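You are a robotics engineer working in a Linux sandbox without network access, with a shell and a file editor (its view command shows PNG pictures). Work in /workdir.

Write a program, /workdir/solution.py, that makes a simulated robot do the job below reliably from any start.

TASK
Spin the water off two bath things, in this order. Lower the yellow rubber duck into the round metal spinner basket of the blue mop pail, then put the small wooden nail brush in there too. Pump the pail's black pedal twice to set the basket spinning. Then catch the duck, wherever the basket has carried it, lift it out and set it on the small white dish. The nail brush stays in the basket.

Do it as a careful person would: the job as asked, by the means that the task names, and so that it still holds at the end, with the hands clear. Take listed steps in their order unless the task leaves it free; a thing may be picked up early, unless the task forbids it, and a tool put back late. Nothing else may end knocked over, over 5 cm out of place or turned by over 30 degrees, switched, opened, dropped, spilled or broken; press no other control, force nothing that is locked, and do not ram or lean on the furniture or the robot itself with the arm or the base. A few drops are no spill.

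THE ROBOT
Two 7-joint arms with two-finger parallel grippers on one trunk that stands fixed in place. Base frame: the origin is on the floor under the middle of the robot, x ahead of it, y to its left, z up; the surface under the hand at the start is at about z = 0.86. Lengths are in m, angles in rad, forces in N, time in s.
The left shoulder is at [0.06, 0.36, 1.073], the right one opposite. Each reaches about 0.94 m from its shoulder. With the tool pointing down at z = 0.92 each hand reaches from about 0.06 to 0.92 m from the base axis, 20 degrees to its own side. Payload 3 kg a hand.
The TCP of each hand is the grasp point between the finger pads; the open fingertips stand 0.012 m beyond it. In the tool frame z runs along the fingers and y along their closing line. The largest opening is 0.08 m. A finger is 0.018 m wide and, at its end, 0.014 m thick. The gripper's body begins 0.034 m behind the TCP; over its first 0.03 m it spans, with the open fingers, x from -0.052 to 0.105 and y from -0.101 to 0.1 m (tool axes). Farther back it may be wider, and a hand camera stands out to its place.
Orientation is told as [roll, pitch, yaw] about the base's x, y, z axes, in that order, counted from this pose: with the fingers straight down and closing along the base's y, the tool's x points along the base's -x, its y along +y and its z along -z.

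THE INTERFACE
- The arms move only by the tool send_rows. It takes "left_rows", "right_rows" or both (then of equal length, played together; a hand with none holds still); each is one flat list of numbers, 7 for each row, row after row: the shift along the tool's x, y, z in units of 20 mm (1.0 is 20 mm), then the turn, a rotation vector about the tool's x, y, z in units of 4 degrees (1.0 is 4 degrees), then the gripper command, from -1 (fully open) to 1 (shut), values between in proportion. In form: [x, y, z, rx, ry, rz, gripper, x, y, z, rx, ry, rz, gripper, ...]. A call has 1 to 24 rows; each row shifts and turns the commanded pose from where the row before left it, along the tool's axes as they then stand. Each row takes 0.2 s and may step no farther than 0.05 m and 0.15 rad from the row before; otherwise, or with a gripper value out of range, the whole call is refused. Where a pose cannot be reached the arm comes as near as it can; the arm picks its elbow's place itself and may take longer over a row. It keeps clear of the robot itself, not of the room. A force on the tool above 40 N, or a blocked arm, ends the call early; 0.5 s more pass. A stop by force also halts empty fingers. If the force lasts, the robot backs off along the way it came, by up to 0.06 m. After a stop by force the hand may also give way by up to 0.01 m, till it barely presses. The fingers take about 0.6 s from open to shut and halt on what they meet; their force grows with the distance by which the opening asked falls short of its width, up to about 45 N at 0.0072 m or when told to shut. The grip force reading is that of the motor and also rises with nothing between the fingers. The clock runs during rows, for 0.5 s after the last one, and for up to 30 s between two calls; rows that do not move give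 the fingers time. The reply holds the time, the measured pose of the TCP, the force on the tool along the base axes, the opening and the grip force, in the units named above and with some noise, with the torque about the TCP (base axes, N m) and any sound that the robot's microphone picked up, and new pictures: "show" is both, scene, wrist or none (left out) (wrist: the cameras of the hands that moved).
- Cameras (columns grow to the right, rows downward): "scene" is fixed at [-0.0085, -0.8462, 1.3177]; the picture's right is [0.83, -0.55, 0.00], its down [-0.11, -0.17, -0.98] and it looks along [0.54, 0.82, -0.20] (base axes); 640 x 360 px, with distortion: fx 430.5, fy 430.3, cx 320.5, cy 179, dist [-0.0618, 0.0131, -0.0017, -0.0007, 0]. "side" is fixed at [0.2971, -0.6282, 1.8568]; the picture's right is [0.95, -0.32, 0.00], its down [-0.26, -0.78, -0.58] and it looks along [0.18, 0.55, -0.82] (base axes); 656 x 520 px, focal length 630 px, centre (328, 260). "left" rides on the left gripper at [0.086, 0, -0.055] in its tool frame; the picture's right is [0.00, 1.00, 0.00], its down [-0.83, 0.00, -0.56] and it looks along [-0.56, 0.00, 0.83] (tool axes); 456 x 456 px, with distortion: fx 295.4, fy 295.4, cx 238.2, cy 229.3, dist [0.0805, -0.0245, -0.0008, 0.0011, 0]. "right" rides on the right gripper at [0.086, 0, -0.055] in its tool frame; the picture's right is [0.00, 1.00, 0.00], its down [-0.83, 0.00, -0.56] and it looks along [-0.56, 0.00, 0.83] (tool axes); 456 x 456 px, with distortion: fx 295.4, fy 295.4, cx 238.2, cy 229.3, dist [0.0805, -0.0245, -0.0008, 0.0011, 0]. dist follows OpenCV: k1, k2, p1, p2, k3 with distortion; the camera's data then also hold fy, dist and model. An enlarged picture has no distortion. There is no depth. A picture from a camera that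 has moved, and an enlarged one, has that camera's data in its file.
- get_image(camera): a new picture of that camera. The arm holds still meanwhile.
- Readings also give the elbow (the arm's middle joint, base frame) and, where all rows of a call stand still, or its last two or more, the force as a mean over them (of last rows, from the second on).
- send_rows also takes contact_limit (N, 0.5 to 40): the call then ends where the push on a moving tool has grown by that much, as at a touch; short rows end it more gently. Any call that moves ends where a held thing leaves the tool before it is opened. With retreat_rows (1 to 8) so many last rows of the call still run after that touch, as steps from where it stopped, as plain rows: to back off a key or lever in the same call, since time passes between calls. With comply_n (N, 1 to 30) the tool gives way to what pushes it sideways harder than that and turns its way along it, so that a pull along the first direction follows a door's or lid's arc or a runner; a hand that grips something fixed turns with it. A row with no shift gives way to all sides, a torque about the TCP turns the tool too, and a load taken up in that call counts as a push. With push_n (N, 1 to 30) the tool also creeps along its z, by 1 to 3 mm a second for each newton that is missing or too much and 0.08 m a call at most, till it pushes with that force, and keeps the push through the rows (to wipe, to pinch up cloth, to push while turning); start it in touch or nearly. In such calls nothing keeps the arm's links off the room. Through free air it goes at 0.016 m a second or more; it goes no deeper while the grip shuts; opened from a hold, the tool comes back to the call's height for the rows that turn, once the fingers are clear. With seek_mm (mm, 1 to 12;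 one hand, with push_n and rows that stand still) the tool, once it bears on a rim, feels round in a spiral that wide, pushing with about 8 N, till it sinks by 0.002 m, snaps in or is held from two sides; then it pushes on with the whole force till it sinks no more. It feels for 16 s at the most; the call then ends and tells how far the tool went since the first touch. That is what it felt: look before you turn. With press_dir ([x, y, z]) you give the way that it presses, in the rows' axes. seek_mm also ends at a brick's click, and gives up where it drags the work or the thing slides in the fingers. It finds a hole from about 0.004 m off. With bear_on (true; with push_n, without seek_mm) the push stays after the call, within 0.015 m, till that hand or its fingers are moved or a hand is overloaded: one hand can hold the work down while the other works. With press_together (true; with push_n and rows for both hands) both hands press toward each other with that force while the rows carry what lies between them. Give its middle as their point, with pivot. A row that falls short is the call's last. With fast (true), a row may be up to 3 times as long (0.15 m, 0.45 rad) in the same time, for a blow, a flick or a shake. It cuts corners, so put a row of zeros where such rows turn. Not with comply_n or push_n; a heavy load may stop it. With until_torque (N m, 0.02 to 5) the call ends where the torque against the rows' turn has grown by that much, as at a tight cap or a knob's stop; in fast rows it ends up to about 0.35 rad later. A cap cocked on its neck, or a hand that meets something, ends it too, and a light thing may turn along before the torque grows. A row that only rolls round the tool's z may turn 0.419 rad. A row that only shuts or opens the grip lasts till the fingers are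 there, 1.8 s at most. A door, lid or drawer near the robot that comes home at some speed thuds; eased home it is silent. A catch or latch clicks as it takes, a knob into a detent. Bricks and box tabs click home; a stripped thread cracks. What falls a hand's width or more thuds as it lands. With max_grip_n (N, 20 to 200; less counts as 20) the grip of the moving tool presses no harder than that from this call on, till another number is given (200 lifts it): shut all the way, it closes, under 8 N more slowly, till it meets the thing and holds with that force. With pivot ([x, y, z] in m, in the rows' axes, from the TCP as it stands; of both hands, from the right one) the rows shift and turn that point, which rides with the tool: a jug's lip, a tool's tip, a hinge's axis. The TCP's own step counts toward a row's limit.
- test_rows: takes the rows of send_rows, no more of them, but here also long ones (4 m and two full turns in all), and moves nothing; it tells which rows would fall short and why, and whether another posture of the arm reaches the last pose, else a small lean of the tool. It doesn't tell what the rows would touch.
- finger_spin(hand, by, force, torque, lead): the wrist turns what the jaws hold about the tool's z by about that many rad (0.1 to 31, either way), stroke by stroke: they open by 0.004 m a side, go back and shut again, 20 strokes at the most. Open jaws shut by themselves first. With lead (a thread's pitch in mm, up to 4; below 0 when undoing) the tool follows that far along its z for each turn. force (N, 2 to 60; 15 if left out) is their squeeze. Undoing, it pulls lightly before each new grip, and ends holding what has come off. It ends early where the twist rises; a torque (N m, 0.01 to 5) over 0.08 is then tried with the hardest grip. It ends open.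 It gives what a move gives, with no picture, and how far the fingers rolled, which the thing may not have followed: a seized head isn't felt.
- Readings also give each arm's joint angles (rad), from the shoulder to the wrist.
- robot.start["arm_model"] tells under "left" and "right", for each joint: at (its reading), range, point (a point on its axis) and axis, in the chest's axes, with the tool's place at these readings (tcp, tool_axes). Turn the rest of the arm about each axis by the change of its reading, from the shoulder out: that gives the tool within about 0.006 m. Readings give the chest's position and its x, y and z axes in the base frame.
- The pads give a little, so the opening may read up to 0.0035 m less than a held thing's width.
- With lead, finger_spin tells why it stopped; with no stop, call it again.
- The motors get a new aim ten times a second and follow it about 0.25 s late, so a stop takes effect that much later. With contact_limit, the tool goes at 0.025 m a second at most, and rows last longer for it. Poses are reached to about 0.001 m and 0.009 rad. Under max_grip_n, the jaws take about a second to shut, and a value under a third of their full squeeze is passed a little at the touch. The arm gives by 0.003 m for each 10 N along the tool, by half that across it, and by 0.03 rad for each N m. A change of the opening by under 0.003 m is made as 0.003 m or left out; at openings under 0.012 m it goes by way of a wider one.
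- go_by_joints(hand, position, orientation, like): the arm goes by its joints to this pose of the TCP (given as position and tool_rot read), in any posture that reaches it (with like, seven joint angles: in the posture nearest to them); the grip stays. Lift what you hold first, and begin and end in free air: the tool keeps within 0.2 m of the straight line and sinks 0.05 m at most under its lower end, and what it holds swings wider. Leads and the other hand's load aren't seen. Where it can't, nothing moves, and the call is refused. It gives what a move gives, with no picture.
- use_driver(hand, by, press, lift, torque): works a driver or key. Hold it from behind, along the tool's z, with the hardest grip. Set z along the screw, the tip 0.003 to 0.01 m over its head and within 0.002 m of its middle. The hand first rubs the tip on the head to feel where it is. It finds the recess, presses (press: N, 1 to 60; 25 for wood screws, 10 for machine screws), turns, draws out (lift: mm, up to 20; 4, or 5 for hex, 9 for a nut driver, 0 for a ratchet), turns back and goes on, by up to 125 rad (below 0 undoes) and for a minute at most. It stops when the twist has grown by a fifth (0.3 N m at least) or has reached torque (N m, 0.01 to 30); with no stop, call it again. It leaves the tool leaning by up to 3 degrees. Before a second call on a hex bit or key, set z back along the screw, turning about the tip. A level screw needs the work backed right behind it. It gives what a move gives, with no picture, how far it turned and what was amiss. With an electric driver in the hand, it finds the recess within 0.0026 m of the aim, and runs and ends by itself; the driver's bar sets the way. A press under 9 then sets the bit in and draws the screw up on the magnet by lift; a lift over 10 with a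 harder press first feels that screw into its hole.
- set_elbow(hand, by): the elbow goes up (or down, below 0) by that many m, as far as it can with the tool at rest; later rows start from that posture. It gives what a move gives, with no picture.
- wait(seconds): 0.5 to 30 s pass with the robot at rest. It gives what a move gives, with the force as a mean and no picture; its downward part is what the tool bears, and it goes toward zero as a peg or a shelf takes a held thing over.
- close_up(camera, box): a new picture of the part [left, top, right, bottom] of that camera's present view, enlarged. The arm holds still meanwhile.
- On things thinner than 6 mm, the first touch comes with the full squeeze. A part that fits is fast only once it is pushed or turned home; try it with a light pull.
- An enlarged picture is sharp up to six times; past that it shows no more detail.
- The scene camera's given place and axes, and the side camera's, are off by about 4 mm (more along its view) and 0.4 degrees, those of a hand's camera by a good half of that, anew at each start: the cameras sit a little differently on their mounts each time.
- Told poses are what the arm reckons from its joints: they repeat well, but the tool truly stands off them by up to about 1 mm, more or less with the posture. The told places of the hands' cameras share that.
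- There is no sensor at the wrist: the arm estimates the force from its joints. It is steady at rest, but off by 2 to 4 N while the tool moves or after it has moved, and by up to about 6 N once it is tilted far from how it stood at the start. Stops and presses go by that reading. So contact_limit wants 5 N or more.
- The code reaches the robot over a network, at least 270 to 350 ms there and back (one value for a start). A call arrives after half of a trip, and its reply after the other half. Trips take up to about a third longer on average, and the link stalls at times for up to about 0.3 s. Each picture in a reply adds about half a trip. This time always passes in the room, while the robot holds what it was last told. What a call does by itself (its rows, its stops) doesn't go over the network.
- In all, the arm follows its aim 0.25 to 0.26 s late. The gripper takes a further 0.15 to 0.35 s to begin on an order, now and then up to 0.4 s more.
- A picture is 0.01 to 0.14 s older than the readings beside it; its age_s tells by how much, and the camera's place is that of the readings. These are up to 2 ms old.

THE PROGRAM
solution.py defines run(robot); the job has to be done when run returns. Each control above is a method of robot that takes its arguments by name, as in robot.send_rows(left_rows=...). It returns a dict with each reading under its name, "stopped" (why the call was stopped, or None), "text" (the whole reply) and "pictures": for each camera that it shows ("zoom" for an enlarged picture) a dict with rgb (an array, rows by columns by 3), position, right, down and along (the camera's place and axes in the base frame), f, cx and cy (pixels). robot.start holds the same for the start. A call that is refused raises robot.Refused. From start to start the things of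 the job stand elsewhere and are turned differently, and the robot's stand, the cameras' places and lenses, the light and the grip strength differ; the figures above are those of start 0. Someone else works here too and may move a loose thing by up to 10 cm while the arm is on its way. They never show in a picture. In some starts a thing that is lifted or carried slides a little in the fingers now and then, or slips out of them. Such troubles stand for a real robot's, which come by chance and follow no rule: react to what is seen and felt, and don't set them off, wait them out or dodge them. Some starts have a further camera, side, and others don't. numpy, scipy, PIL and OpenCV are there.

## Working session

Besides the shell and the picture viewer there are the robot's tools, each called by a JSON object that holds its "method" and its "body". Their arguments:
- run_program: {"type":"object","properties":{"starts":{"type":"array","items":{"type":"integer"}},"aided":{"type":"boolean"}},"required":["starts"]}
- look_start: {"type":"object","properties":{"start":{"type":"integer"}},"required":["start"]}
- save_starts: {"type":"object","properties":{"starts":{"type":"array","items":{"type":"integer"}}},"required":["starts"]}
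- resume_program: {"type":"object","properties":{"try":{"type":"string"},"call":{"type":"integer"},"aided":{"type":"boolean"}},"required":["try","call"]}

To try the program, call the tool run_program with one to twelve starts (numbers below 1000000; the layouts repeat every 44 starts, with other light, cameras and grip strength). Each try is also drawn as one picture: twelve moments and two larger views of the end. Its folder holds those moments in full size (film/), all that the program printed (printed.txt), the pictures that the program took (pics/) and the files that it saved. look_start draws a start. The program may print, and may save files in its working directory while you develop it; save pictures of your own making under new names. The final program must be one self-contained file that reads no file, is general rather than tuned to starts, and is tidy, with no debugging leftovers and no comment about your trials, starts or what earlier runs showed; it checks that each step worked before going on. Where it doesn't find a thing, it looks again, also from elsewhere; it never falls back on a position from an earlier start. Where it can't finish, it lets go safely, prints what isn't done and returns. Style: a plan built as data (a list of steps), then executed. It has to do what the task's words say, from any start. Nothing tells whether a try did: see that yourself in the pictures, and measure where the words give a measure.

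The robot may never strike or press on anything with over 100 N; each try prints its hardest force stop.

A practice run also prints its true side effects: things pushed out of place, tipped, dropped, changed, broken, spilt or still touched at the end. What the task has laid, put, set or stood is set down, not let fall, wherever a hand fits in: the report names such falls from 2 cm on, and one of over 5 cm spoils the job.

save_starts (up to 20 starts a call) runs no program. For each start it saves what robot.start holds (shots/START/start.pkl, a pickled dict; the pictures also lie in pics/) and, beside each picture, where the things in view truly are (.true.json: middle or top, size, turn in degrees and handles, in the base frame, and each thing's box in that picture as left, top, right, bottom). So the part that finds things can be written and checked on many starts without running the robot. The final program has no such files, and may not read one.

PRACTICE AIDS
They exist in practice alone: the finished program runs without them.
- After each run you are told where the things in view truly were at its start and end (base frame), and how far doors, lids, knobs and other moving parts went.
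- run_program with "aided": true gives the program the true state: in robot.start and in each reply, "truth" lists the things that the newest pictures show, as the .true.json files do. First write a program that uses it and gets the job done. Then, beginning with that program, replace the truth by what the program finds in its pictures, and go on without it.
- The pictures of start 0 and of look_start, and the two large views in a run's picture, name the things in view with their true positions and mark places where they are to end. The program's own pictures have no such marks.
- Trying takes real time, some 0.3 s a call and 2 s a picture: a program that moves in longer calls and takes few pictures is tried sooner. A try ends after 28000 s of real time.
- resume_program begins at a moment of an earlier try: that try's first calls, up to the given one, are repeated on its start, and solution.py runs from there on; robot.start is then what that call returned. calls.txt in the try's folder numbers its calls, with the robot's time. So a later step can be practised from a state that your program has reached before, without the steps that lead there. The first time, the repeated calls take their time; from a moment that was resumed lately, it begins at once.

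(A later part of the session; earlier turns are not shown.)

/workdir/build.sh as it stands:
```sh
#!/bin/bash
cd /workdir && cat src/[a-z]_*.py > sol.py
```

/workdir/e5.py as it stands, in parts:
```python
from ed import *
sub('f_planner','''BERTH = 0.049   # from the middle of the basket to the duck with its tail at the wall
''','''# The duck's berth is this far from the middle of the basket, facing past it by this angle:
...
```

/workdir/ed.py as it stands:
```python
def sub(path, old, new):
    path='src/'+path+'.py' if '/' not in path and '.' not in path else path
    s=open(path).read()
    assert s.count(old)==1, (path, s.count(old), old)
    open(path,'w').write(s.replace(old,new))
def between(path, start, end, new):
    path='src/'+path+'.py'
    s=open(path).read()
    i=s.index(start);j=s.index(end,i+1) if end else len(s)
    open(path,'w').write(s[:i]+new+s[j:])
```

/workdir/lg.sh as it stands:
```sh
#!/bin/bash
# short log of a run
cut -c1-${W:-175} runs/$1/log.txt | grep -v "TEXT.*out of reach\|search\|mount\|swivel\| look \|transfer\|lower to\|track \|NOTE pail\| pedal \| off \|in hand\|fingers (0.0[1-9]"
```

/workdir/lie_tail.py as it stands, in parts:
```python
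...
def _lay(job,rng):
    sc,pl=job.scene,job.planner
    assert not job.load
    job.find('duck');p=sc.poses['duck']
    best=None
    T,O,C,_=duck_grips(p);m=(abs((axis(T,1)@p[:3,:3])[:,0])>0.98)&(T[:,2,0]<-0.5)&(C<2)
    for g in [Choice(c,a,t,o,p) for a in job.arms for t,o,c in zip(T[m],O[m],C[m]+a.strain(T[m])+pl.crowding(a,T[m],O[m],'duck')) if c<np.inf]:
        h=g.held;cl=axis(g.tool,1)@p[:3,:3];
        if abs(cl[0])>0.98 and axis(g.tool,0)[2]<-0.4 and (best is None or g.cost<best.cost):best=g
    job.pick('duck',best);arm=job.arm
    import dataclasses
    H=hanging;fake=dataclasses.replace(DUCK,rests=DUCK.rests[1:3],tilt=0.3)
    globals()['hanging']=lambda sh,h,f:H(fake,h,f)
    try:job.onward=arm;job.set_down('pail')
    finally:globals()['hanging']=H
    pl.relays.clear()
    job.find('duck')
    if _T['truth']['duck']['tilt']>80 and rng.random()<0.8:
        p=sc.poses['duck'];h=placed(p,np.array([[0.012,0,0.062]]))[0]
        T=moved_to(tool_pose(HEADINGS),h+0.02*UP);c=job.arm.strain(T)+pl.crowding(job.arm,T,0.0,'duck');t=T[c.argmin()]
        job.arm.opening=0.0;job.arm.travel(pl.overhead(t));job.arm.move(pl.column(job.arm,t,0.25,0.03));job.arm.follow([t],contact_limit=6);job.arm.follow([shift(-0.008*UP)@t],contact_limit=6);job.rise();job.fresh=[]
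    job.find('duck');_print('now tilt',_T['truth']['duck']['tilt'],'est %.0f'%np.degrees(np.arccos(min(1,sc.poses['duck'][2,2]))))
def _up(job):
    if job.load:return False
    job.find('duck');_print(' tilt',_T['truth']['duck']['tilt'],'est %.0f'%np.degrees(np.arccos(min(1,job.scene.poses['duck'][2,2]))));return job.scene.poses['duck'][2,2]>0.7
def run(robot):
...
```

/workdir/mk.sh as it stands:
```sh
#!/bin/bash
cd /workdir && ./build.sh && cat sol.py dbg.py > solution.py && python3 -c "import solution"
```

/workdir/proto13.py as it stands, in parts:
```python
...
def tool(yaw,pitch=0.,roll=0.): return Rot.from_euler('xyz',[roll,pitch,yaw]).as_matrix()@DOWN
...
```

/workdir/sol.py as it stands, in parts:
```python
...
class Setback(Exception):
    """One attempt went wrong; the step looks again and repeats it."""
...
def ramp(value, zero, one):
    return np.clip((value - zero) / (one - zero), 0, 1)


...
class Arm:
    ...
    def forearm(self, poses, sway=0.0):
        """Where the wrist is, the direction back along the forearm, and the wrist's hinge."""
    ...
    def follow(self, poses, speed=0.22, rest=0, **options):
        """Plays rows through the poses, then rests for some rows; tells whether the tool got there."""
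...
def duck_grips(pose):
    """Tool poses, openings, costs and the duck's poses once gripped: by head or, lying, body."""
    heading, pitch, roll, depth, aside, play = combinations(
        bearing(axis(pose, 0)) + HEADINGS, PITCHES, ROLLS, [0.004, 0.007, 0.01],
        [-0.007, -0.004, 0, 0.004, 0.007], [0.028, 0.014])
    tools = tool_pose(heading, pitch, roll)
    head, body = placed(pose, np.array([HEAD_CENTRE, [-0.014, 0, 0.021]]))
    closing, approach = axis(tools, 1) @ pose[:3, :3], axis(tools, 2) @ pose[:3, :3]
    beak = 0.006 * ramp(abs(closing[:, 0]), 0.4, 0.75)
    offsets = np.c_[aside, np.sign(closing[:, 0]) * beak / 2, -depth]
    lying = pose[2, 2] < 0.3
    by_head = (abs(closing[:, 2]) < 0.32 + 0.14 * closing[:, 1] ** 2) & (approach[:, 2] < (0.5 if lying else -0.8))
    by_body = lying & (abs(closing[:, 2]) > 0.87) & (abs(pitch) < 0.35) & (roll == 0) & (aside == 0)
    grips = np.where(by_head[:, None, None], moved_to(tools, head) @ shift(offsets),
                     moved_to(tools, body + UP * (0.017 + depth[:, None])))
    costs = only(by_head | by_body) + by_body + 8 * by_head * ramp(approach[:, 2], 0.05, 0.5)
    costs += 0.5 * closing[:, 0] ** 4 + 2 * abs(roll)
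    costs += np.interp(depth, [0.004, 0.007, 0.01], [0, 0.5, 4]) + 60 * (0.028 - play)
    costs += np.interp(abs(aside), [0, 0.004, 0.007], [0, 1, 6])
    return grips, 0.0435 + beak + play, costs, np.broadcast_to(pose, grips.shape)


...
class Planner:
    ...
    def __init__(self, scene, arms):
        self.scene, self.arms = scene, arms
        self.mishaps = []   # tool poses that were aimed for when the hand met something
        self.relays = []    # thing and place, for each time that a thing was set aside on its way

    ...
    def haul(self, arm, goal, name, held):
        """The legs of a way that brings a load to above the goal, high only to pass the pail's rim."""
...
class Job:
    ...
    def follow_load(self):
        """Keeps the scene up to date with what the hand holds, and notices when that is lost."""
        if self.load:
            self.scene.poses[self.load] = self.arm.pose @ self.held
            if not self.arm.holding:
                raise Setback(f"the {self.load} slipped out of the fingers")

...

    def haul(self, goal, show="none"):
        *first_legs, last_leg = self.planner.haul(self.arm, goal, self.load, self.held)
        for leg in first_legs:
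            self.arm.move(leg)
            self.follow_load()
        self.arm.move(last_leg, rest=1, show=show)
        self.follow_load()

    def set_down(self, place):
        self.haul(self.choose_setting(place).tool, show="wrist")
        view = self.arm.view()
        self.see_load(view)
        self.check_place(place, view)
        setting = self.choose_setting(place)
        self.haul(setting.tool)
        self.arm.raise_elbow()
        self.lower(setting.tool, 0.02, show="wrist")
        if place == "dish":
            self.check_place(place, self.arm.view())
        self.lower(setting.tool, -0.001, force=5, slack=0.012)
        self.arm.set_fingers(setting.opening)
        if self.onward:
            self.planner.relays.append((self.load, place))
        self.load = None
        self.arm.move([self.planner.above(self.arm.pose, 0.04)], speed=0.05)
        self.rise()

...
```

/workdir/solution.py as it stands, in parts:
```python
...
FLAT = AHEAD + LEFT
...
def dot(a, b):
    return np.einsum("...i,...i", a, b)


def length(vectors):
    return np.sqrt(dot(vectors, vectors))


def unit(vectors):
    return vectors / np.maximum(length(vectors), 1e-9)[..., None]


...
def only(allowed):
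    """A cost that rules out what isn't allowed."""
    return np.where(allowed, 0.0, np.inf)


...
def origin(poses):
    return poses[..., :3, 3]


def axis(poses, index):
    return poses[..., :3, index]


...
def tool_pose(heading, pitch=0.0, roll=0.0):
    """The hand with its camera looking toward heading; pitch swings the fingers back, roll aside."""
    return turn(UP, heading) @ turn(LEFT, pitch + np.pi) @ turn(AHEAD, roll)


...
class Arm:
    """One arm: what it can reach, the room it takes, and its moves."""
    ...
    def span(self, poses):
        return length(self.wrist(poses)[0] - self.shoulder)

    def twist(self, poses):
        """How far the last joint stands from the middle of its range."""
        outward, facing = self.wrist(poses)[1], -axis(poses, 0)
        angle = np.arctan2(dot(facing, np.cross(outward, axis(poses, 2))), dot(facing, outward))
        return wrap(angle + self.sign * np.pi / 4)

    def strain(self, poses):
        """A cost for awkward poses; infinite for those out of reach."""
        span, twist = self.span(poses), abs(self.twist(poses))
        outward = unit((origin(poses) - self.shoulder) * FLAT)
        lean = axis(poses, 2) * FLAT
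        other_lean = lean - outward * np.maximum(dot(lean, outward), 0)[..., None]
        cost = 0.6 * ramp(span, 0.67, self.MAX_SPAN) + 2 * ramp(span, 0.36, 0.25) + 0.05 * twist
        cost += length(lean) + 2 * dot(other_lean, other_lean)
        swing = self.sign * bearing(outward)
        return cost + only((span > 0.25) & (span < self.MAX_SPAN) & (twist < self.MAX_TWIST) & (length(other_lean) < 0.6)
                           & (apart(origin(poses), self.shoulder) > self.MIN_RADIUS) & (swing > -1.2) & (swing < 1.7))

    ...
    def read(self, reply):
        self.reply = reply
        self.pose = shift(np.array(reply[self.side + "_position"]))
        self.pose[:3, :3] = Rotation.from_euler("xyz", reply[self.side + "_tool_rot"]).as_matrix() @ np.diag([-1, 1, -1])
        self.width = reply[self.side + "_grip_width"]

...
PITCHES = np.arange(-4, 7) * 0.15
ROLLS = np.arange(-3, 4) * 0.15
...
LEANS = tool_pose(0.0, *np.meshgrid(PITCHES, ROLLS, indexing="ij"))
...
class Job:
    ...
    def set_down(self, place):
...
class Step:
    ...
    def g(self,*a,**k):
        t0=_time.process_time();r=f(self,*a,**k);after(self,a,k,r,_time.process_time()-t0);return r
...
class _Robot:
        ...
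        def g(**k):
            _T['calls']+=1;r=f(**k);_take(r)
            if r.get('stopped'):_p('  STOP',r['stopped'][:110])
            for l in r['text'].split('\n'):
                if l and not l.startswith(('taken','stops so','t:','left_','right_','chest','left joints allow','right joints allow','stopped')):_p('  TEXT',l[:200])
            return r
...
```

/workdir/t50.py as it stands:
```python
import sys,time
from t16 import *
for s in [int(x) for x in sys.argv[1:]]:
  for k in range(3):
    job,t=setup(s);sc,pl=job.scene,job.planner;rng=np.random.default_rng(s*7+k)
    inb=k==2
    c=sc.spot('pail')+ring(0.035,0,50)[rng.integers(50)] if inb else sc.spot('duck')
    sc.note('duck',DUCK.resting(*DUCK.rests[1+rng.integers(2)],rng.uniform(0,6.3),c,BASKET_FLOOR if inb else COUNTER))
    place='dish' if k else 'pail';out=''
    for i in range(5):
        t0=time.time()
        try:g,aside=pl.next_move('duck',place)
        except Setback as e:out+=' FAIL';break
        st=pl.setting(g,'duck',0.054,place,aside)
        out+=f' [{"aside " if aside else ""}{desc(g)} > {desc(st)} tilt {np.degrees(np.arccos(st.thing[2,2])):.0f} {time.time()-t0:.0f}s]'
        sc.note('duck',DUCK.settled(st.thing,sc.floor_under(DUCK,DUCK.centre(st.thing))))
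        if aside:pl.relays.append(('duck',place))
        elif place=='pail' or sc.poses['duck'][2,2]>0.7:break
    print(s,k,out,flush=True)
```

```bash
cd /workdir && cat > /tmp/e.py <<'E'
from ed import *
between('g_job','    def haul(self, goal','    def set_down','''    def haul(self, goal, show="none"):
        legs = self.planner.haul(self.arm, goal, self.load, self.held)
        for leg in legs:
            last = leg is legs[-1]
            arrived = self.arm.follow(leg, rest=int(last), show=show if last else "none")
            self.follow_load()
            if not arrived:
                self.planner.mishaps += [goal, self.arm.pose]
                raise Setback(f"the arm was held up while it carried the {self.load}")

''')
sub('f_planner','''    costs += 0.5 * closing[:, 0] ** 4 + 2 * abs(roll)
''','''    # Askew, the finger behind a lying duck's head comes down on its back.
    costs += 12 * lying * by_head * ramp(closing[:, 0] * closing[:, 2], 0.0, 0.2)
    costs += 0.5 * closing[:, 0] ** 4 + 2 * abs(roll)
''')
sub('f_planner','# tool poses that were aimed for when the hand met something','# tool poses at or toward which the arm met something')
E
python3 /tmp/e.py; ./build.sh; time (OMP_NUM_THREADS=1 python3 t50.py 1 16 24 29 > /tmp/a.txt &  OMP_NUM_THREADS=1 python3 t50.py 0 7 18 33 > /tmp/b.txt; wait); cat /tmp/a.txt /tmp/b.txt
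```

```text
1 0  [aside r c 1.3 lean0.45 sp0.65 tw-0.9 > r c 5.7 lean0.66 sp0.55 tw 0.1 tilt 28 10s] [r c 0.1 lean0.00 sp0.63 tw 1.0 > r c 0.8 lean0.00 sp0.43 tw 1.2 tilt 0 1s]
1 1  [aside r c 1.3 lean0.45 sp0.66 tw-0.5 > r c 5.6 lean0.66 sp0.55 tw 0.1 tilt 28 2s] [l c 0.1 lean0.00 sp0.44 tw-2.2 > l c 0.3 lean0.00 sp0.45 tw 0.1 tilt 0 0s]
1 2  [l c 2.2 lean0.00 sp0.65 tw 0.1 > l c21.7 lean0.54 sp0.43 tw 0.2 tilt 119 3s] [aside l c 2.1 lean0.62 sp0.36 tw-2.3 > l c 7.1 lean0.66 sp0.40 tw-0.3 tilt 45 1s] [l c 0.0 lean0.00 sp0.43 tw-0.0 > l c 0.5 lean0.00 sp0.47 tw 0.4 tilt nan 0s]
16 0  [aside l c 1.6 lean0.45 sp0.34 tw-0.3 > l c 6.0 lean0.66 sp0.37 tw-1.2 tilt 28 10s] [l c 0.2 lean0.00 sp0.36 tw-1.3 > l c 0.8 lean0.00 sp0.52 tw-1.1 tilt 0 1s]
16 1  [aside l c 0.7 lean0.15 sp0.40 tw 0.8 > l c 7.1 lean0.66 sp0.36 tw 0.7 tilt 44 2s] [l c 0.0 lean0.00 sp0.42 tw-0.1 > l c 0.5 lean0.00 sp0.33 tw-0.2 tilt 0 0s]
16 2  [l c 1.7 lean0.00 sp0.53 tw 2.3 > l c21.2 lean0.00 sp0.34 tw 1.4 tilt 90 3s] [aside l c 2.3 lean0.60 sp0.32 tw-1.3 > l c 5.4 lean0.66 sp0.49 tw-0.8 tilt 19 2s] [l c 0.0 lean0.00 sp0.52 tw-0.3 > l c 0.4 lean0.00 sp0.35 tw 0.1 tilt 0 0s]
24 0  [aside l c 0.6 lean0.15 sp0.40 tw 0.3 > l c 7.0 lean0.66 sp0.37 tw-1.2 tilt 44 9s] [l c 0.1 lean0.00 sp0.36 tw-1.3 > l c 0.8 lean0.00 sp0.58 tw-1.4 tilt 0 1s]
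24 1  [aside l c 2.5 lean0.42 sp0.43 tw 0.7 > l c 6.3 lean0.60 sp0.37 tw-0.0 tilt 36 3s] [l c 0.2 lean0.15 sp0.40 tw 0.1 > l c 0.5 lean0.15 sp0.36 tw 0.7 tilt 0 0s]
24 2  [aside r c 2.7 lean0.33 sp0.42 tw-0.5 > r c 6.9 lean0.60 sp0.66 tw-0.2 tilt 44 3s] [l c 0.2 lean0.15 sp0.38 tw 0.7 > l c 0.4 lean0.15 sp0.35 tw 0.5 tilt nan 0s]
29 0  [aside l c 5.0 lean0.63 sp0.45 tw 0.6 > l c 6.3 lean0.60 sp0.37 tw-1.4 tilt 34 6s] [l c 0.0 lean0.00 sp0.37 tw-1.0 > l c 0.9 lean0.00 sp0.50 tw-1.1 tilt 0 1s]
29 1  [l c 3.0 lean0.30 sp0.32 tw 2.1 > l c21.1 lean0.30 sp0.38 tw-0.7 tilt 90 2s] [aside l c 1.5 lean0.60 sp0.37 tw-1.3 > l c 5.1 lean0.66 sp0.53 tw-1.0 tilt 19 1s] [l c 0.0 lean0.00 sp0.56 tw-0.5 > l c 0.2 lean0.00 sp0.40 tw-0.1 tilt nan 0s]
29 2  [l c 3.2 lean0.15 sp0.49 tw-1.4 > l c20.7 lean0.15 sp0.42 tw-1.8 tilt 90 1s] [aside l c 1.5 lean0.60 sp0.37 tw-1.3 > l c 5.1 lean0.66 sp0.53 tw-1.0 tilt 19 1s] [l c 0.0 lean0.00 sp0.56 tw-0.5 > l c 0.2 lean0.00 sp0.40 tw-0.1 tilt nan 0s]
0 0  [aside l c 1.2 lean0.60 sp0.40 tw-0.0 > l c 5.4 lean0.66 sp0.37 tw-0.1 tilt 19 10s] [r c 0.1 lean0.00 sp0.67 tw-0.3 > r c 0.9 lean0.00 sp0.47 tw-0.1 tilt 0 1s]
0 1  [aside l c 2.9 lean0.45 sp0.42 tw 0.7 > l c 7.1 lean0.66 sp0.38 tw 0.7 tilt 46 3s] [l c 0.0 lean0.00 sp0.44 tw-0.4 > l c 0.1 lean0.00 sp0.43 tw-0.1 tilt 0 0s]
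0 2  [l c 2.6 lean0.15 sp0.68 tw 0.4 > l c21.6 lean0.15 sp0.43 tw 1.4 tilt 90 2s] [aside l c 1.4 lean0.60 sp0.37 tw-1.2 > l c 5.3 lean0.66 sp0.38 tw-1.3 tilt 19 1s] [l c 0.0 lean0.00 sp0.43 tw-0.6 > l c 0.1 lean0.00 sp0.43 tw-0.1 tilt 0 0s]
7 0  [aside l c 1.2 lean0.60 sp0.43 tw-1.5 > l c 5.4 lean0.60 sp0.37 tw-0.9 tilt 21 10s] [l c 0.1 lean0.00 sp0.42 tw-1.4 > l c 0.8 lean0.00 sp0.58 tw-1.4 tilt 0 1s]
7 1  [aside l c 3.7 lean0.47 sp0.48 tw 0.9 > l c 6.7 lean0.60 sp0.37 tw-0.0 tilt 42 4s] [l c 0.0 lean0.00 sp0.37 tw 0.1 > l c 0.2 lean0.00 sp0.40 tw 0.1 tilt 0 0s]
7 2  [l c 2.1 lean0.15 sp0.61 tw 0.3 > l c21.1 lean0.15 sp0.37 tw-1.5 tilt 90 3s] [aside l c 1.5 lean0.60 sp0.36 tw-1.3 > l c 5.4 lean0.66 sp0.53 tw-0.9 tilt 19 2s] [l c 0.0 lean0.00 sp0.56 tw-0.5 > l c 0.2 lean0.00 sp0.38 tw-1.4 tilt 0 0s]
18 0  [r c 1.9 lean0.15 sp0.54 tw 2.0 > r c23.4 lean0.00 sp0.36 tw 1.5 tilt 90 6s]
18 1  [aside r c 1.2 lean0.30 sp0.51 tw 1.6 > r c 6.3 lean0.62 sp0.48 tw-0.5 tilt 38 2s] [r c 0.0 lean0.00 sp0.57 tw 0.7 > r c 0.1 lean0.00 sp0.64 tw 0.6 tilt 0 0s]
18 2  [r c 3.3 lean0.00 sp0.41 tw-0.6 > r c20.9 lean0.00 sp0.63 tw 2.4 tilt 90 2s] [aside r c 1.7 lean0.60 sp0.66 tw 0.4 > r c 5.5 lean0.47 sp0.52 tw 0.0 tilt 30 2s] [r c 0.0 lean0.00 sp0.57 tw 0.9 > r c 0.1 lean0.00 sp0.65 tw 0.9 tilt 0 0s]
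33 0  [aside l c 3.0 lean0.63 sp0.44 tw 0.1 > l c 5.5 lean0.60 sp0.37 tw-0.0 tilt 26 11s] [l c 0.0 lean0.00 sp0.39 tw-0.8 > l c 0.8 lean0.00 sp0.59 tw-0.9 tilt 0 1s]
33 1  [l c11.2 lean0.54 sp0.43 tw-2.0 > l c21.6 lean0.15 sp0.39 tw 0.4 tilt 117 3s] [aside r c 2.4 lean0.62 sp0.66 tw 0.6 > r c 7.1 lean0.66 sp0.62 tw-0.0 tilt 45 2s] [l c 0.4 lean0.15 sp0.35 tw 0.7 > l c 0.5 lean0.15 sp0.38 tw-1.2 tilt 0 0s]
33 2  [l c 2.6 lean0.15 sp0.60 tw 1.9 > l c21.5 lean0.15 sp0.40 tw 1.6 tilt 90 3s] [aside l c 1.4 lean0.60 sp0.37 tw 1.5 > l c 5.2 lean0.60 sp0.39 tw 1.7 tilt 21 2s] [l c 0.0 lean0.00 sp0.40 tw-0.9 > l c 0.2 lean0.00 sp0.39 tw 0.4 tilt nan 0s]/workdir/t50.py:15: RuntimeWarning: invalid value encountered in arccos
  out+=f' [{"aside " if aside else ""}{desc(g)} > {desc(st)} tilt {np.degrees(np.arccos(st.thing[2,2])):.0f} {time.time()-t0:.0f}s]'
/workdir/t50.py:15: RuntimeWarning: invalid value encountered in arccos
  out+=f' [{"aside " if aside else ""}{desc(g)} > {desc(st)} tilt {np.degrees(np.arccos(st.thing[2,2])):.0f} {time.time()-t0:.0f}s]'

real	1m21.717s
user	2m35.343s
sys	0m0.812s
```

```bash
cd /workdir && cat > /tmp/e.py <<'E'
from ed import *
sub('e_arm','''        cost += length(lean) + 2 * dot(other_lean, other_lean)
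''','''        cost += length(lean) + 2 * dot(other_lean, other_lean)
        # With the wrist straight, the forearm may roll any way.
        cost += 2 * ramp(length(np.cross(self.forearm(poses)[1], axis(poses, 2))), 0.35, 0.1)
''')
E
python3 /tmp/e.py; ./mk.sh; cat lie_tail.py >> solution.py; python3 -c "import solution"
```

```text
(no output)
```

{"method": "run_program", "body": {"starts": [16,1], "aided": true}}

```text
start 16: the program ran to its end; ended at 113 s after 22 calls; force stops 0; side effects: none; picture: runs/038_start16/film.png
truly, at the start (base frame, m): rubber duck middle [0.459, 0.214, 0.898], turned 120.0 degrees; mop spinner basket top [0.43, -0.1, 0.978], turned 1.0 degrees; nail brush middle [0.403, 0.104, 0.877], turned 148.0 degrees; mop pail pedal middle [0.43, -0.317, 0.956], turned to -0.0 degrees (shut 0.0, open 42.0); tablet dish middle [0.477, 0.434, 0.867], turned 74.0 degrees; mop spinner basket middle [0.43, -0.1, 1.001], turned to 1.3 degrees (shut 0.0, open 360.0); toothbrush button middle [0.608, 0.2, 0.945], slid to -0.0 (shut 0.0, open 0.004); toothbrush button middle [0.608, 0.27, 0.945], slid to -0.0 (shut 0.0, open 0.004); spin mop pail middle [0.43, -0.11, 0.98], turned 0.0 degrees; electric toothbrush middle [0.625, 0.2, 0.966], turned -90.0 degrees; electric toothbrush middle [0.625, 0.27, 0.966], turned -90.0 degrees; eye drops bottle middle [0.966, 0.271, 1.312], turned -64.0 degrees
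truly, at the end (base frame, m): rubber duck middle [0.459, 0.214, 0.898], turned 120.0 degrees; mop spinner basket top [0.43, -0.1, 0.978], turned 1.0 degrees; nail brush middle [0.403, 0.104, 0.877], turned 148.0 degrees; mop pail pedal middle [0.43, -0.317, 0.956], turned to -0.0 degrees (shut 0.0, open 42.0); tablet dish middle [0.477, 0.434, 0.867], turned 74.0 degrees; cleaning tablet middle [0.38, 0.64, 0.863], turned -90.0 degrees; small jug middle [0.448, -0.743, 0.908], turned -150.0 degrees; cleaning tablet middle [0.38, 0.7, 0.863], turned -90.0 degrees; monday lid middle [0.415, -0.812, 0.88], turned to -0.0 degrees (shut 0.0, open 110.0); water jug middle [0.455, 0.87, 0.93], turned 180.0 degrees; tuesday lid middle [0.415, -0.848, 0.88], turned to -0.0 degrees (shut 0.0, open 110.0)
truly, parts that move: mop pail pedal turns from 0 (shut) to 42 (open) degrees: -0 at the start, -0 to -0 on the way, -0 at the end; mop spinner basket turns from 0 (shut) to 360 (open) degrees: 1.3 at the start, 1.3 to 1.3 on the way, 1.3 at the end; toothbrush button slides from 0 (shut) to 4 (open) mm: -0 at the start, -0 to -0 on the way, -0 at the end; brush washer switch slides from 0 (shut) to 14 (open) mm: 0 at the start, 0 to 0 on the way, 0 at the end; monday lid turns from 0 (shut) to 110 (open) degrees: -0 at the start, -0 to -0 on the way, -0 at the end; tuesday lid turns from 0 (shut) to 110 (open) degrees: -0 at the start, -0 to -0 on the way, -0 at the end; steriliser start button slides from 0 (shut) to 4 (open) mm: -0 at the start, -0 to -0 on the way, -0 at the end; steriliser lid turns from 0 (shut) to 100 (open) degrees: -0 at the start, -0 to -0 on the way, -0 at the end
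X AttributeError("'NoneType' object has no attribute 'arm'")
X AttributeError("'NoneType' object has no attribute 'arm'")
X AttributeError("'NoneType' object has no attribute 'arm'")
X AttributeError("'NoneType' object has no attribute 'arm'")

start 1: the program crashed; ended at 102 s after 22 calls; force stops 0; side effects: rubber duck is still touched; picture: runs/038_start1/film.png
truly, at the start (base frame, m): rubber duck middle [0.441, 0.127, 0.898], turned 32.0 degrees; mop spinner basket top [0.53, -0.2, 0.978], turned 1.0 degrees; nail brush middle [0.568, 0.301, 0.877], turned 14.0 degrees; mop pail pedal middle [0.53, -0.417, 0.956], turned to -0.0 degrees (shut 0.0, open 42.0); tablet dish middle [0.604, 0.419, 0.867], turned -178.0 degrees; mop spinner basket middle [0.53, -0.2, 1.001], turned to 1.3 degrees (shut 0.0, open 360.0); spin mop pail middle [0.53, -0.21, 0.98], turned 0.0 degrees; toothbrush button middle [0.708, 0.17, 0.945], slid to -0.0 (shut 0.0, open 0.004); toothbrush button middle [0.708, 0.1, 0.945], slid to -0.0 (shut 0.0, open 0.004)
truly, at the end (base frame, m): rubber duck middle [0.437, 0.141, 1.172], turned 32.0 degrees; mop spinner basket top [0.53, -0.2, 0.978], turned 1.0 degrees; nail brush middle [0.568, 0.301, 0.877], turned 14.0 degrees; mop pail pedal middle [0.53, -0.417, 0.956], turned to -0.0 degrees (shut 0.0, open 42.0); tablet dish middle [0.604, 0.419, 0.867], turned -178.0 degrees; toothbrush button middle [0.708, 0.1, 0.945], slid to -0.0 (shut 0.0, open 0.004); electric toothbrush middle [0.725, 0.17, 0.966], turned -90.0 degrees; electric toothbrush middle [0.725, 0.1, 0.966], turned -90.0 degrees; mop spinner basket middle [0.53, -0.2, 1.001], turned to 1.3 degrees (shut 0.0, open 360.0); retainer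 cup middle [0.72, 0.28, 0.888], turned -90.0 degrees; rechargeable battery middle [0.72, 0.01, 0.884], turned -90.0 degrees
truly, parts that move: mop pail pedal turns from 0 (shut) to 42 (open) degrees: -0 at the start, -0 to -0 on the way, -0 at the end; mop spinner basket turns from 0 (shut) to 360 (open) degrees: 1.3 at the start, 1.3 to 1.3 on the way, 1.3 at the end; toothbrush button slides from 0 (shut) to 4 (open) mm: -0 at the start, -0 to -0 on the way, -0 at the end; brush washer switch slides from 0 (shut) to 14 (open) mm: 0 at the start, 0 to 0 on the way, 0 at the end; steriliser start button slides from 0 (shut) to 4 (open) mm: -0 at the start, -0 to -0 on the way, -0 at the end; ultrasonic start button slides from 0 (shut) to 4 (open) mm: -0 at the start, -0 to -0 on the way, -0 at the end; steriliser lid turns from 0 (shut) to 100 (open) degrees: -0 at the start, -0 to -0 on the way, -0 at the end; nail polish drawer slides from 0 (shut) to 370 (open) mm: 0 at the start, 0 to 0 on the way, 0 at the end
X Setback('no safe way to set the duck down was found')
Traceback (most recent call last):
  File "solution.py", line 1803, in run
    _lay(job,rng)
    ~~~~^^^^^^^^^
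  File "solution.py", line 1775, in _lay
    assert not job.load
           ^^^^^^^^^^^^
AssertionError
```

```bash
cd /workdir && python3 - <<'E'
s=open('lie_tail.py').read()
s=s.replace("tilt=0.3)","tilt=0.6)").replace("    assert not job.load\n","    if job.load:return\n").replace("(T[:,2,0]<-0.5)&(C<2)","(T[:,2,0]<-0.4)&(C<3)")
s=s.replace("and (best is None or g.cost<best.cost):best=g","and (best is None or g.cost+30*g.tool[2,0]<best.cost+30*best.tool[2,0]):best=g")
open('lie_tail.py','w').write(s)
E
./mk.sh; cat lie_tail.py >> solution.py; python3 -c "import solution"
```

```text
(no output)
```

{"method": "run_program", "body": {"starts": [24,1], "aided": true}}

```text
start 24: the program ran to its end; ended at 316 s after 78 calls; force stops 0; side effects: none; picture: runs/039_start24/film.png
truly, at the start (base frame, m): rubber duck middle [0.444, 0.16, 0.898], turned 109.0 degrees; mop spinner basket top [0.48, -0.15, 0.978], turned 1.0 degrees; nail brush middle [0.5, 0.065, 0.877], turned 166.0 degrees; mop pail pedal middle [0.48, -0.367, 0.956], turned to -0.0 degrees (shut 0.0, open 42.0); tablet dish middle [0.431, 0.478, 0.867], turned 3.0 degrees; mop spinner basket middle [0.48, -0.15, 1.001], turned to 1.3 degrees (shut 0.0, open 360.0); toothbrush button middle [0.658, 0.22, 0.945], slid to -0.0 (shut 0.0, open 0.004); toothbrush button middle [0.658, 0.15, 0.945], slid to -0.0 (shut 0.0, open 0.004)
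truly, at the end (base frame, m): rubber duck middle [0.489, 0.191, 0.898], turned -145.0 degrees; mop spinner basket top [0.48, -0.15, 0.978], turned 1.0 degrees; nail brush middle [0.5, 0.065, 0.877], turned 166.0 degrees; mop pail pedal middle [0.48, -0.367, 0.956], turned to -0.0 degrees (shut 0.0, open 42.0); tablet dish middle [0.431, 0.478, 0.867], turned 3.0 degrees; cleaning tablet middle [0.43, 0.59, 0.863], turned -90.0 degrees; cleaning tablet middle [0.43, 0.65, 0.863], turned -90.0 degrees; small jug middle [0.498, -0.793, 0.908], turned -150.0 degrees; water jug middle [0.505, 0.82, 0.93], turned 180.0 degrees
truly, parts that move: mop pail pedal turns from 0 (shut) to 42 (open) degrees: -0 at the start, -0 to -0 on the way, -0 at the end; mop spinner basket turns from 0 (shut) to 360 (open) degrees: 1.3 at the start, 1.3 to 1.3 on the way, 1.3 at the end; toothbrush button slides from 0 (shut) to 4 (open) mm: -0 at the start, -0 to -0 on the way, -0 at the end; brush washer switch slides from 0 (shut) to 14 (open) mm: 0 at the start, 0 to 0 on the way, 0 at the end; steriliser start button slides from 0 (shut) to 4 (open) mm: -0 at the start, -0 to -0 on the way, -0 at the end; nail polish drawer slides from 0 (shut) to 370 (open) mm: 0 at the start, 0 to 0 on the way, 0 at the end
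now tilt 0 est 0
 tilt 0 est 0
now tilt 0 est 0
 tilt 0 est 0
X Setback('stopped in row 7 (right hand): the held thing left the tool; the commanded pose is now the measured one')
now tilt 0 est 0
 tilt 0 est 0

start 1: the program ran to its end; ended at 319 s after 77 calls; force stops 0; side effects: none; picture: runs/039_start1/film.png
truly, at the start (base frame, m): rubber duck middle [0.441, 0.127, 0.898], turned 32.0 degrees; mop spinner basket top [0.53, -0.2, 0.978], turned 1.0 degrees; nail brush middle [0.568, 0.301, 0.877], turned 14.0 degrees; mop pail pedal middle [0.53, -0.417, 0.956], turned to -0.0 degrees (shut 0.0, open 42.0); tablet dish middle [0.604, 0.419, 0.867], turned -178.0 degrees; mop spinner basket middle [0.53, -0.2, 1.001], turned to 1.3 degrees (shut 0.0, open 360.0); spin mop pail middle [0.53, -0.21, 0.98], turned 0.0 degrees; toothbrush button middle [0.708, 0.17, 0.945], slid to -0.0 (shut 0.0, open 0.004); toothbrush button middle [0.708, 0.1, 0.945], slid to -0.0 (shut 0.0, open 0.004)
truly, at the end (base frame, m): rubber duck middle [0.544, 0.097, 0.898], turned -145.0 degrees; mop spinner basket top [0.53, -0.2, 0.978], turned 1.0 degrees; nail brush middle [0.568, 0.301, 0.877], turned 14.0 degrees; mop pail pedal middle [0.53, -0.417, 0.956], turned to -0.0 degrees (shut 0.0, open 42.0); tablet dish middle [0.604, 0.419, 0.867], turned -178.0 degrees; cleaning tablet middle [0.48, 0.6, 0.863], turned -90.0 degrees; cleaning tablet middle [0.48, 0.54, 0.863], turned -90.0 degrees; water jug middle [0.555, 0.77, 0.93], turned 180.0 degrees
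truly, parts that move: mop pail pedal turns from 0 (shut) to 42 (open) degrees: -0 at the start, -0 to -0 on the way, -0 at the end; mop spinner basket turns from 0 (shut) to 360 (open) degrees: 1.3 at the start, 1.3 to 1.3 on the way, 1.3 at the end; toothbrush button slides from 0 (shut) to 4 (open) mm: -0 at the start, -0 to -0 on the way, -0 at the end; brush washer switch slides from 0 (shut) to 14 (open) mm: 0 at the start, 0 to 0 on the way, 0 at the end; steriliser start button slides from 0 (shut) to 4 (open) mm: -0 at the start, -0 to -0 on the way, -0 at the end; ultrasonic start button slides from 0 (shut) to 4 (open) mm: -0 at the start, -0 to -0 on the way, -0 at the end; steriliser lid turns from 0 (shut) to 100 (open) degrees: -0 at the start, -0 to -0 on the way, -0 at the end; nail polish drawer slides from 0 (shut) to 370 (open) mm: 0 at the start, 0 to 0 on the way, 0 at the end
X Setback('the duck is no longer where it was')
now tilt 0 est 0
 tilt 0 est 0
now tilt 0 est 0
 tilt 0 est 0
now tilt 0 est 0
 tilt 0 est 0
```

```bash
cd /workdir && W=150 ./lg.sh 039_start24 | head -40; grep -c leant runs/039_*/log.txt
```

```text
  29.7 #7 NOTE brush (0.501 0.065 0.877) yaw -13 up 1.00 ERR 0.8 -0.1 0.0 yaw 1 tilt 0 score 0.76 edge -21 0.262
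  39.2 #9 NOTE dish (0.431 0.477 0.860) yaw -1 up 1.00 ERR 0.3 -1.1 score 0.56 edge 4 0.164
  53.1 #11 NOTE duck (0.444 0.160 0.860) yaw 109 up 1.00 ERR -0.1 -0.2 -0.5 yaw -0 tilt 0 score 0.62 edge 0 0.149
 101.6 #21  fingers (0.0,) 0.0472 18.0
 103.7 #22  setting right c1.3 (0.494 0.214 0.913) head -75 lean 0.45 span 0.59 tw -2.5 op 0.063 aside right thing [-0.016  0.405  0.022]
 103.7 #22  haul 16:d0.16,r0.37,z0.96 0.0s
 108.6 #23  setting right c1.2 (0.494 0.215 0.913) head -75 lean 0.45 span 0.59 tw -2.5 op 0.063 aside right thing [-0.016  0.405  0.022]
 108.6 #23  haul 2:d0.16,r0.37,z0.96 0.0s
 116.3 #27   STOP stopped in row 2 (right hand): the force on the tool changed by as much as was asked; the commanded pose now l
 130.9 #32 NOTE duck (0.443 0.304 0.860) yaw 42 up 1.00 ERR -0.9 0.2 -0.5 yaw -3 tilt 0 score 0.59 edge 0 0.139
 130.9 #32 NOTE duck (0.443 0.304 0.860) yaw 42 up 1.00 ERR -0.9 0.2 -0.5 yaw -3 tilt 0 score 0.59 edge 0 0.139
 130.9 #32 NOTE duck (0.443 0.304 0.860) yaw 42 up 1.00 ERR -0.9 0.2 -0.5 yaw -3 tilt 0 score 0.59 edge 0 0.139
 130.9 #32 NOTE duck (0.443 0.304 0.860) yaw 42 up 1.00 ERR -0.9 0.2 -0.5 yaw -3 tilt 0 score 0.59 edge 0 0.139
 161.8 #37  fingers (0.0,) 0.0472 17.4
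 164.1 #38  setting right c1.2 (0.441 0.206 0.913) head -150 lean 0.45 span 0.53 tw 1.4 op 0.063 aside right thing [0.013 0.363 0.022]
 164.1 #38  haul 15:d0.10,r0.36,z0.96 0.0s
 168.7 #39  setting right c1.1 (0.442 0.206 0.913) head -150 lean 0.45 span 0.53 tw 1.4 op 0.063 aside right thing [0.013 0.363 0.023]
 168.7 #39  haul 2:d0.10,r0.36,z0.96 0.0s
 188.0 #48 NOTE duck (0.498 0.220 0.860) yaw 114 up 1.00 ERR -0.4 -0.1 -0.5 yaw -1 tilt 0 score 0.67 edge 0 0.139
 188.0 #48 NOTE duck (0.498 0.220 0.860) yaw 114 up 1.00 ERR -0.4 -0.1 -0.5 yaw -1 tilt 0 score 0.67 edge 0 0.139
 188.0 #48 NOTE duck (0.498 0.220 0.860) yaw 114 up 1.00 ERR -0.4 -0.1 -0.5 yaw -1 tilt 0 score 0.67 edge 0 0.139
 188.0 #48 NOTE duck (0.498 0.220 0.860) yaw 114 up 1.00 ERR -0.4 -0.1 -0.5 yaw -1 tilt 0 score 0.67 edge 0 0.139
 225.4 #54  fingers (0.0,) 0.0472 18.0
 227.5 #55   STOP stopped in row 7 (right hand): the held thing left the tool; the commanded pose is now the measured one
 241.6 #59 NOTE duck (0.510 0.202 0.860) yaw 124 up 1.00 ERR -0.9 0.2 -0.5 yaw -0 tilt 0 score 0.70 edge 0 0.139
 266.2 #64  fingers (0.0,) 0.0472 16.9
 268.5 #65  setting right c1.4 (0.442 0.198 0.915) head 150 lean 0.45 span 0.59 tw 0.4 op 0.063 aside right thing [0.011 0.334 0.023]
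 268.5 #65  haul 19:d0.10,r0.35,z0.96 0.0s
 273.8 #66  setting right c1.2 (0.443 0.198 0.916) head 150 lean 0.45 span 0.59 tw 0.4 op 0.063 aside right thing [0.011 0.334 0.023]
 273.8 #66  haul 2:d0.10,r0.35,z0.96 0.0s
 281.2 #70   STOP stopped in row 2 (right hand): the force on the tool changed by as much as was asked; the commanded pose now l
 294.8 #75 NOTE duck (0.488 0.191 0.860) yaw -146 up 1.00 ERR -0.9 0.4 -0.5 yaw -1 tilt 0 score 0.60 edge 0 0.139
 294.8 #75 NOTE duck (0.488 0.191 0.860) yaw -146 up 1.00 ERR -0.9 0.4 -0.5 yaw -1 tilt 0 score 0.60 edge 0 0.139
 294.8 #75 NOTE duck (0.488 0.191 0.860) yaw -146 up 1.00 ERR -0.9 0.4 -0.5 yaw -1 tilt 0 score 0.60 edge 0 0.139
runs/039_start1/log.txt:0
runs/039_start24/log.txt:0
```

```bash
cd /workdir && python3 - <<'E'
s=open('lie_tail.py').read()
s=s.replace("tilt=0.6)","tilt=0.3)")
s=s.replace("    try:job.onward=arm;job.set_down('pail')\n    finally:globals()['hanging']=H\n","""    G=globals();P0,L0,S0=PITCHES,LEANS,Arm.strain
    G['PITCHES']=np.arange(-6,7)*0.15;G['LEANS']=tool_pose(0.0,*np.meshgrid(PITCHES,ROLLS,indexing='ij'))
    def st(self,poses):
        lean=axis(poses,2)*FLAT;out=unit((origin(poses)-self.shoulder)*FLAT);sp=self.span(poses)
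        return only((sp>0.3)&(sp<0.69)&(abs(self.twist(poses))<2.5)&(dot(unit(lean),out)>0.8))+length(lean)+2*ramp(length(np.cross(self.forearm(poses)[1],axis(poses,2))),0.35,0.1)
    Arm.strain=st
    try:job.onward=arm;job.set_down('pail')
    finally:G['hanging']=H;G['PITCHES'],G['LEANS'],Arm.strain=P0,L0,S0
""")
open('lie_tail.py','w').write(s)
E
./mk.sh; cat lie_tail.py >> solution.py; python3 -c "import solution"
```

```text
(no output)
```

{"method": "run_program", "body": {"starts": [24,1], "aided": true}}

```text
start 24: the program ran to its end; ended at 630 s after 158 calls; force stops 0; side effects: none; picture: runs/040_start24/film.png
truly, at the start (base frame, m): rubber duck middle [0.444, 0.16, 0.898], turned 109.0 degrees; mop spinner basket top [0.48, -0.15, 0.978], turned 1.0 degrees; nail brush middle [0.5, 0.065, 0.877], turned 166.0 degrees; mop pail pedal middle [0.48, -0.367, 0.956], turned to -0.0 degrees (shut 0.0, open 42.0); tablet dish middle [0.431, 0.478, 0.867], turned 3.0 degrees; mop spinner basket middle [0.48, -0.15, 1.001], turned to 1.3 degrees (shut 0.0, open 360.0); toothbrush button middle [0.658, 0.22, 0.945], slid to -0.0 (shut 0.0, open 0.004); toothbrush button middle [0.658, 0.15, 0.945], slid to -0.0 (shut 0.0, open 0.004)
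truly, at the end (base frame, m): rubber duck middle [0.523, 0.576, 0.898], turned 149.0 degrees; mop spinner basket top [0.48, -0.15, 0.978], turned 1.0 degrees; nail brush middle [0.5, 0.065, 0.877], turned 166.0 degrees; mop pail pedal middle [0.48, -0.367, 0.956], turned to -0.0 degrees (shut 0.0, open 42.0); tablet dish middle [0.431, 0.478, 0.867], turned 3.0 degrees; cleaning tablet middle [0.43, 0.59, 0.863], turned -90.0 degrees; cleaning tablet middle [0.43, 0.65, 0.863], turned -90.0 degrees; small jug middle [0.498, -0.793, 0.908], turned -150.0 degrees; water jug middle [0.505, 0.82, 0.93], turned 180.0 degrees
truly, parts that move: mop pail pedal turns from 0 (shut) to 42 (open) degrees: -0 at the start, -0 to -0 on the way, -0 at the end; mop spinner basket turns from 0 (shut) to 360 (open) degrees: 1.3 at the start, 1.3 to 1.3 on the way, 1.3 at the end; toothbrush button slides from 0 (shut) to 4 (open) mm: -0 at the start, -0 to -0 on the way, -0 at the end; brush washer switch slides from 0 (shut) to 14 (open) mm: 0 at the start, 0 to 0 on the way, 0 at the end; steriliser start button slides from 0 (shut) to 4 (open) mm: -0 at the start, -0 to -0 on the way, -0 at the end; nail polish drawer slides from 0 (shut) to 370 (open) mm: 0 at the start, 0 to 0 on the way, 0 at the end; steriliser lid turns from 0 (shut) to 100 (open) degrees: -0 at the start, -0 to -0 on the way, -0 at the end; ultrasonic start button slides from 0 (shut) to 4 (open) mm: -0 at the start, -0 to -0 on the way, -0 at the end
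now tilt 90 est 90
 tilt 90 est 90
right: the duck is no longer where it was; trying again
 tilt 119 est 117
right: the duck slipped out of the fingers; trying again
 tilt 0 est 0
now tilt 92 est 117
 tilt 92 est 117
 tilt 0 est 0
X Setback('the duck slipped out of the fingers')
now tilt 117 est 117
 tilt 117 est 117
 tilt 0 est 0

start 1: the program crashed; ended at 359 s after 98 calls; force stops 0; side effects: none; picture: runs/040_start1/film.png
truly, at the start (base frame, m): rubber duck middle [0.441, 0.127, 0.898], turned 32.0 degrees; mop spinner basket top [0.53, -0.2, 0.978], turned 1.0 degrees; nail brush middle [0.568, 0.301, 0.877], turned 14.0 degrees; mop pail pedal middle [0.53, -0.417, 0.956], turned to -0.0 degrees (shut 0.0, open 42.0); tablet dish middle [0.604, 0.419, 0.867], turned -178.0 degrees; mop spinner basket middle [0.53, -0.2, 1.001], turned to 1.3 degrees (shut 0.0, open 360.0); spin mop pail middle [0.53, -0.21, 0.98], turned 0.0 degrees; toothbrush button middle [0.708, 0.17, 0.945], slid to -0.0 (shut 0.0, open 0.004); toothbrush button middle [0.708, 0.1, 0.945], slid to -0.0 (shut 0.0, open 0.004)
truly, at the end (base frame, m): rubber duck middle [0.518, 0.118, 0.894], turned -123.0 degrees; mop spinner basket top [0.53, -0.2, 0.978], turned 1.0 degrees; nail brush middle [0.568, 0.301, 0.877], turned 14.0 degrees; mop pail pedal middle [0.53, -0.417, 0.956], turned to -0.0 degrees (shut 0.0, open 42.0); tablet dish middle [0.604, 0.419, 0.867], turned -178.0 degrees; toothbrush button middle [0.708, 0.17, 0.945], slid to -0.0 (shut 0.0, open 0.004); toothbrush button middle [0.708, 0.1, 0.945], slid to -0.0 (shut 0.0, open 0.004); electric toothbrush middle [0.725, 0.17, 0.966], turned -90.0 degrees; electric toothbrush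 middle [0.725, 0.1, 0.966], turned -90.0 degrees; mop spinner basket middle [0.53, -0.2, 1.001], turned to 1.3 degrees (shut 0.0, open 360.0); rechargeable battery middle [0.72, 0.01, 0.884], turned -90.0 degrees; retainer cup middle [0.72, 0.28, 0.888], turned -90.0 degrees; rechargeable battery middle [0.72, -0.045, 0.884], turned -90.0 degrees; steriliser start button middle [0.816, 0.275, 0.923], slid to -0.0 (shut 0.0, open 0.004); spin mop pail middle [0.53, -0.21, 0.98], turned 0.0 degrees
truly, parts that move: mop pail pedal turns from 0 (shut) to 42 (open) degrees: -0 at the start, -0 to -0 on the way, -0 at the end; mop spinner basket turns from 0 (shut) to 360 (open) degrees: 1.3 at the start, 1.3 to 1.3 on the way, 1.3 at the end; toothbrush button slides from 0 (shut) to 4 (open) mm: -0 at the start, -0 to -0 on the way, -0 at the end; brush washer switch slides from 0 (shut) to 14 (open) mm: 0 at the start, 0 to 0 on the way, 0 at the end; steriliser start button slides from 0 (shut) to 4 (open) mm: -0 at the start, -0 to -0 on the way, -0 at the end; ultrasonic start button slides from 0 (shut) to 4 (open) mm: -0 at the start, -0 to -0 on the way, -0 at the end; steriliser lid turns from 0 (shut) to 100 (open) degrees: -0 at the start, -0 to -0 on the way, -0 at the end; nail polish drawer slides from 0 (shut) to 370 (open) mm: 0 at the start, 0 to 0 on the way, 0 at the end
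now tilt 117 est 117
 tilt 117 est 117
 tilt 0 est 0
X Setback('the hand met something on its way down')
 tilt 0 est 0
X Setback('the left arm fell short')
Traceback (most recent call last):
  File "solution.py", line 1812, in run
    job.withdraw()
    ~~~~~~~~~~~~^^
  File "solution.py", line 1616, in withdraw
    self.use(None)
    ~~~~~~~~^^^^^^
  File "solution.py", line 1316, in use
    other.park()
    ~~~~~~~~~~^^
  File "solution.py", line 882, in park
    self.travel(goal)
    ~~~~~~~~~~~^^^^^^
  File "solution.py", line 872, in travel
    self.move(self.route(self.pose, goal), rest=2)
    ~~~~~~~~~^^^^^^^^^^^^^^^^^^^^^^^^^^^^^^^^^^^^^
  File "solution.py", line 844, in move
    raise Setback(self.reply["stopped"] or f"the {self.side} arm fell short")
<run_path>.Setback: the left arm fell short
```

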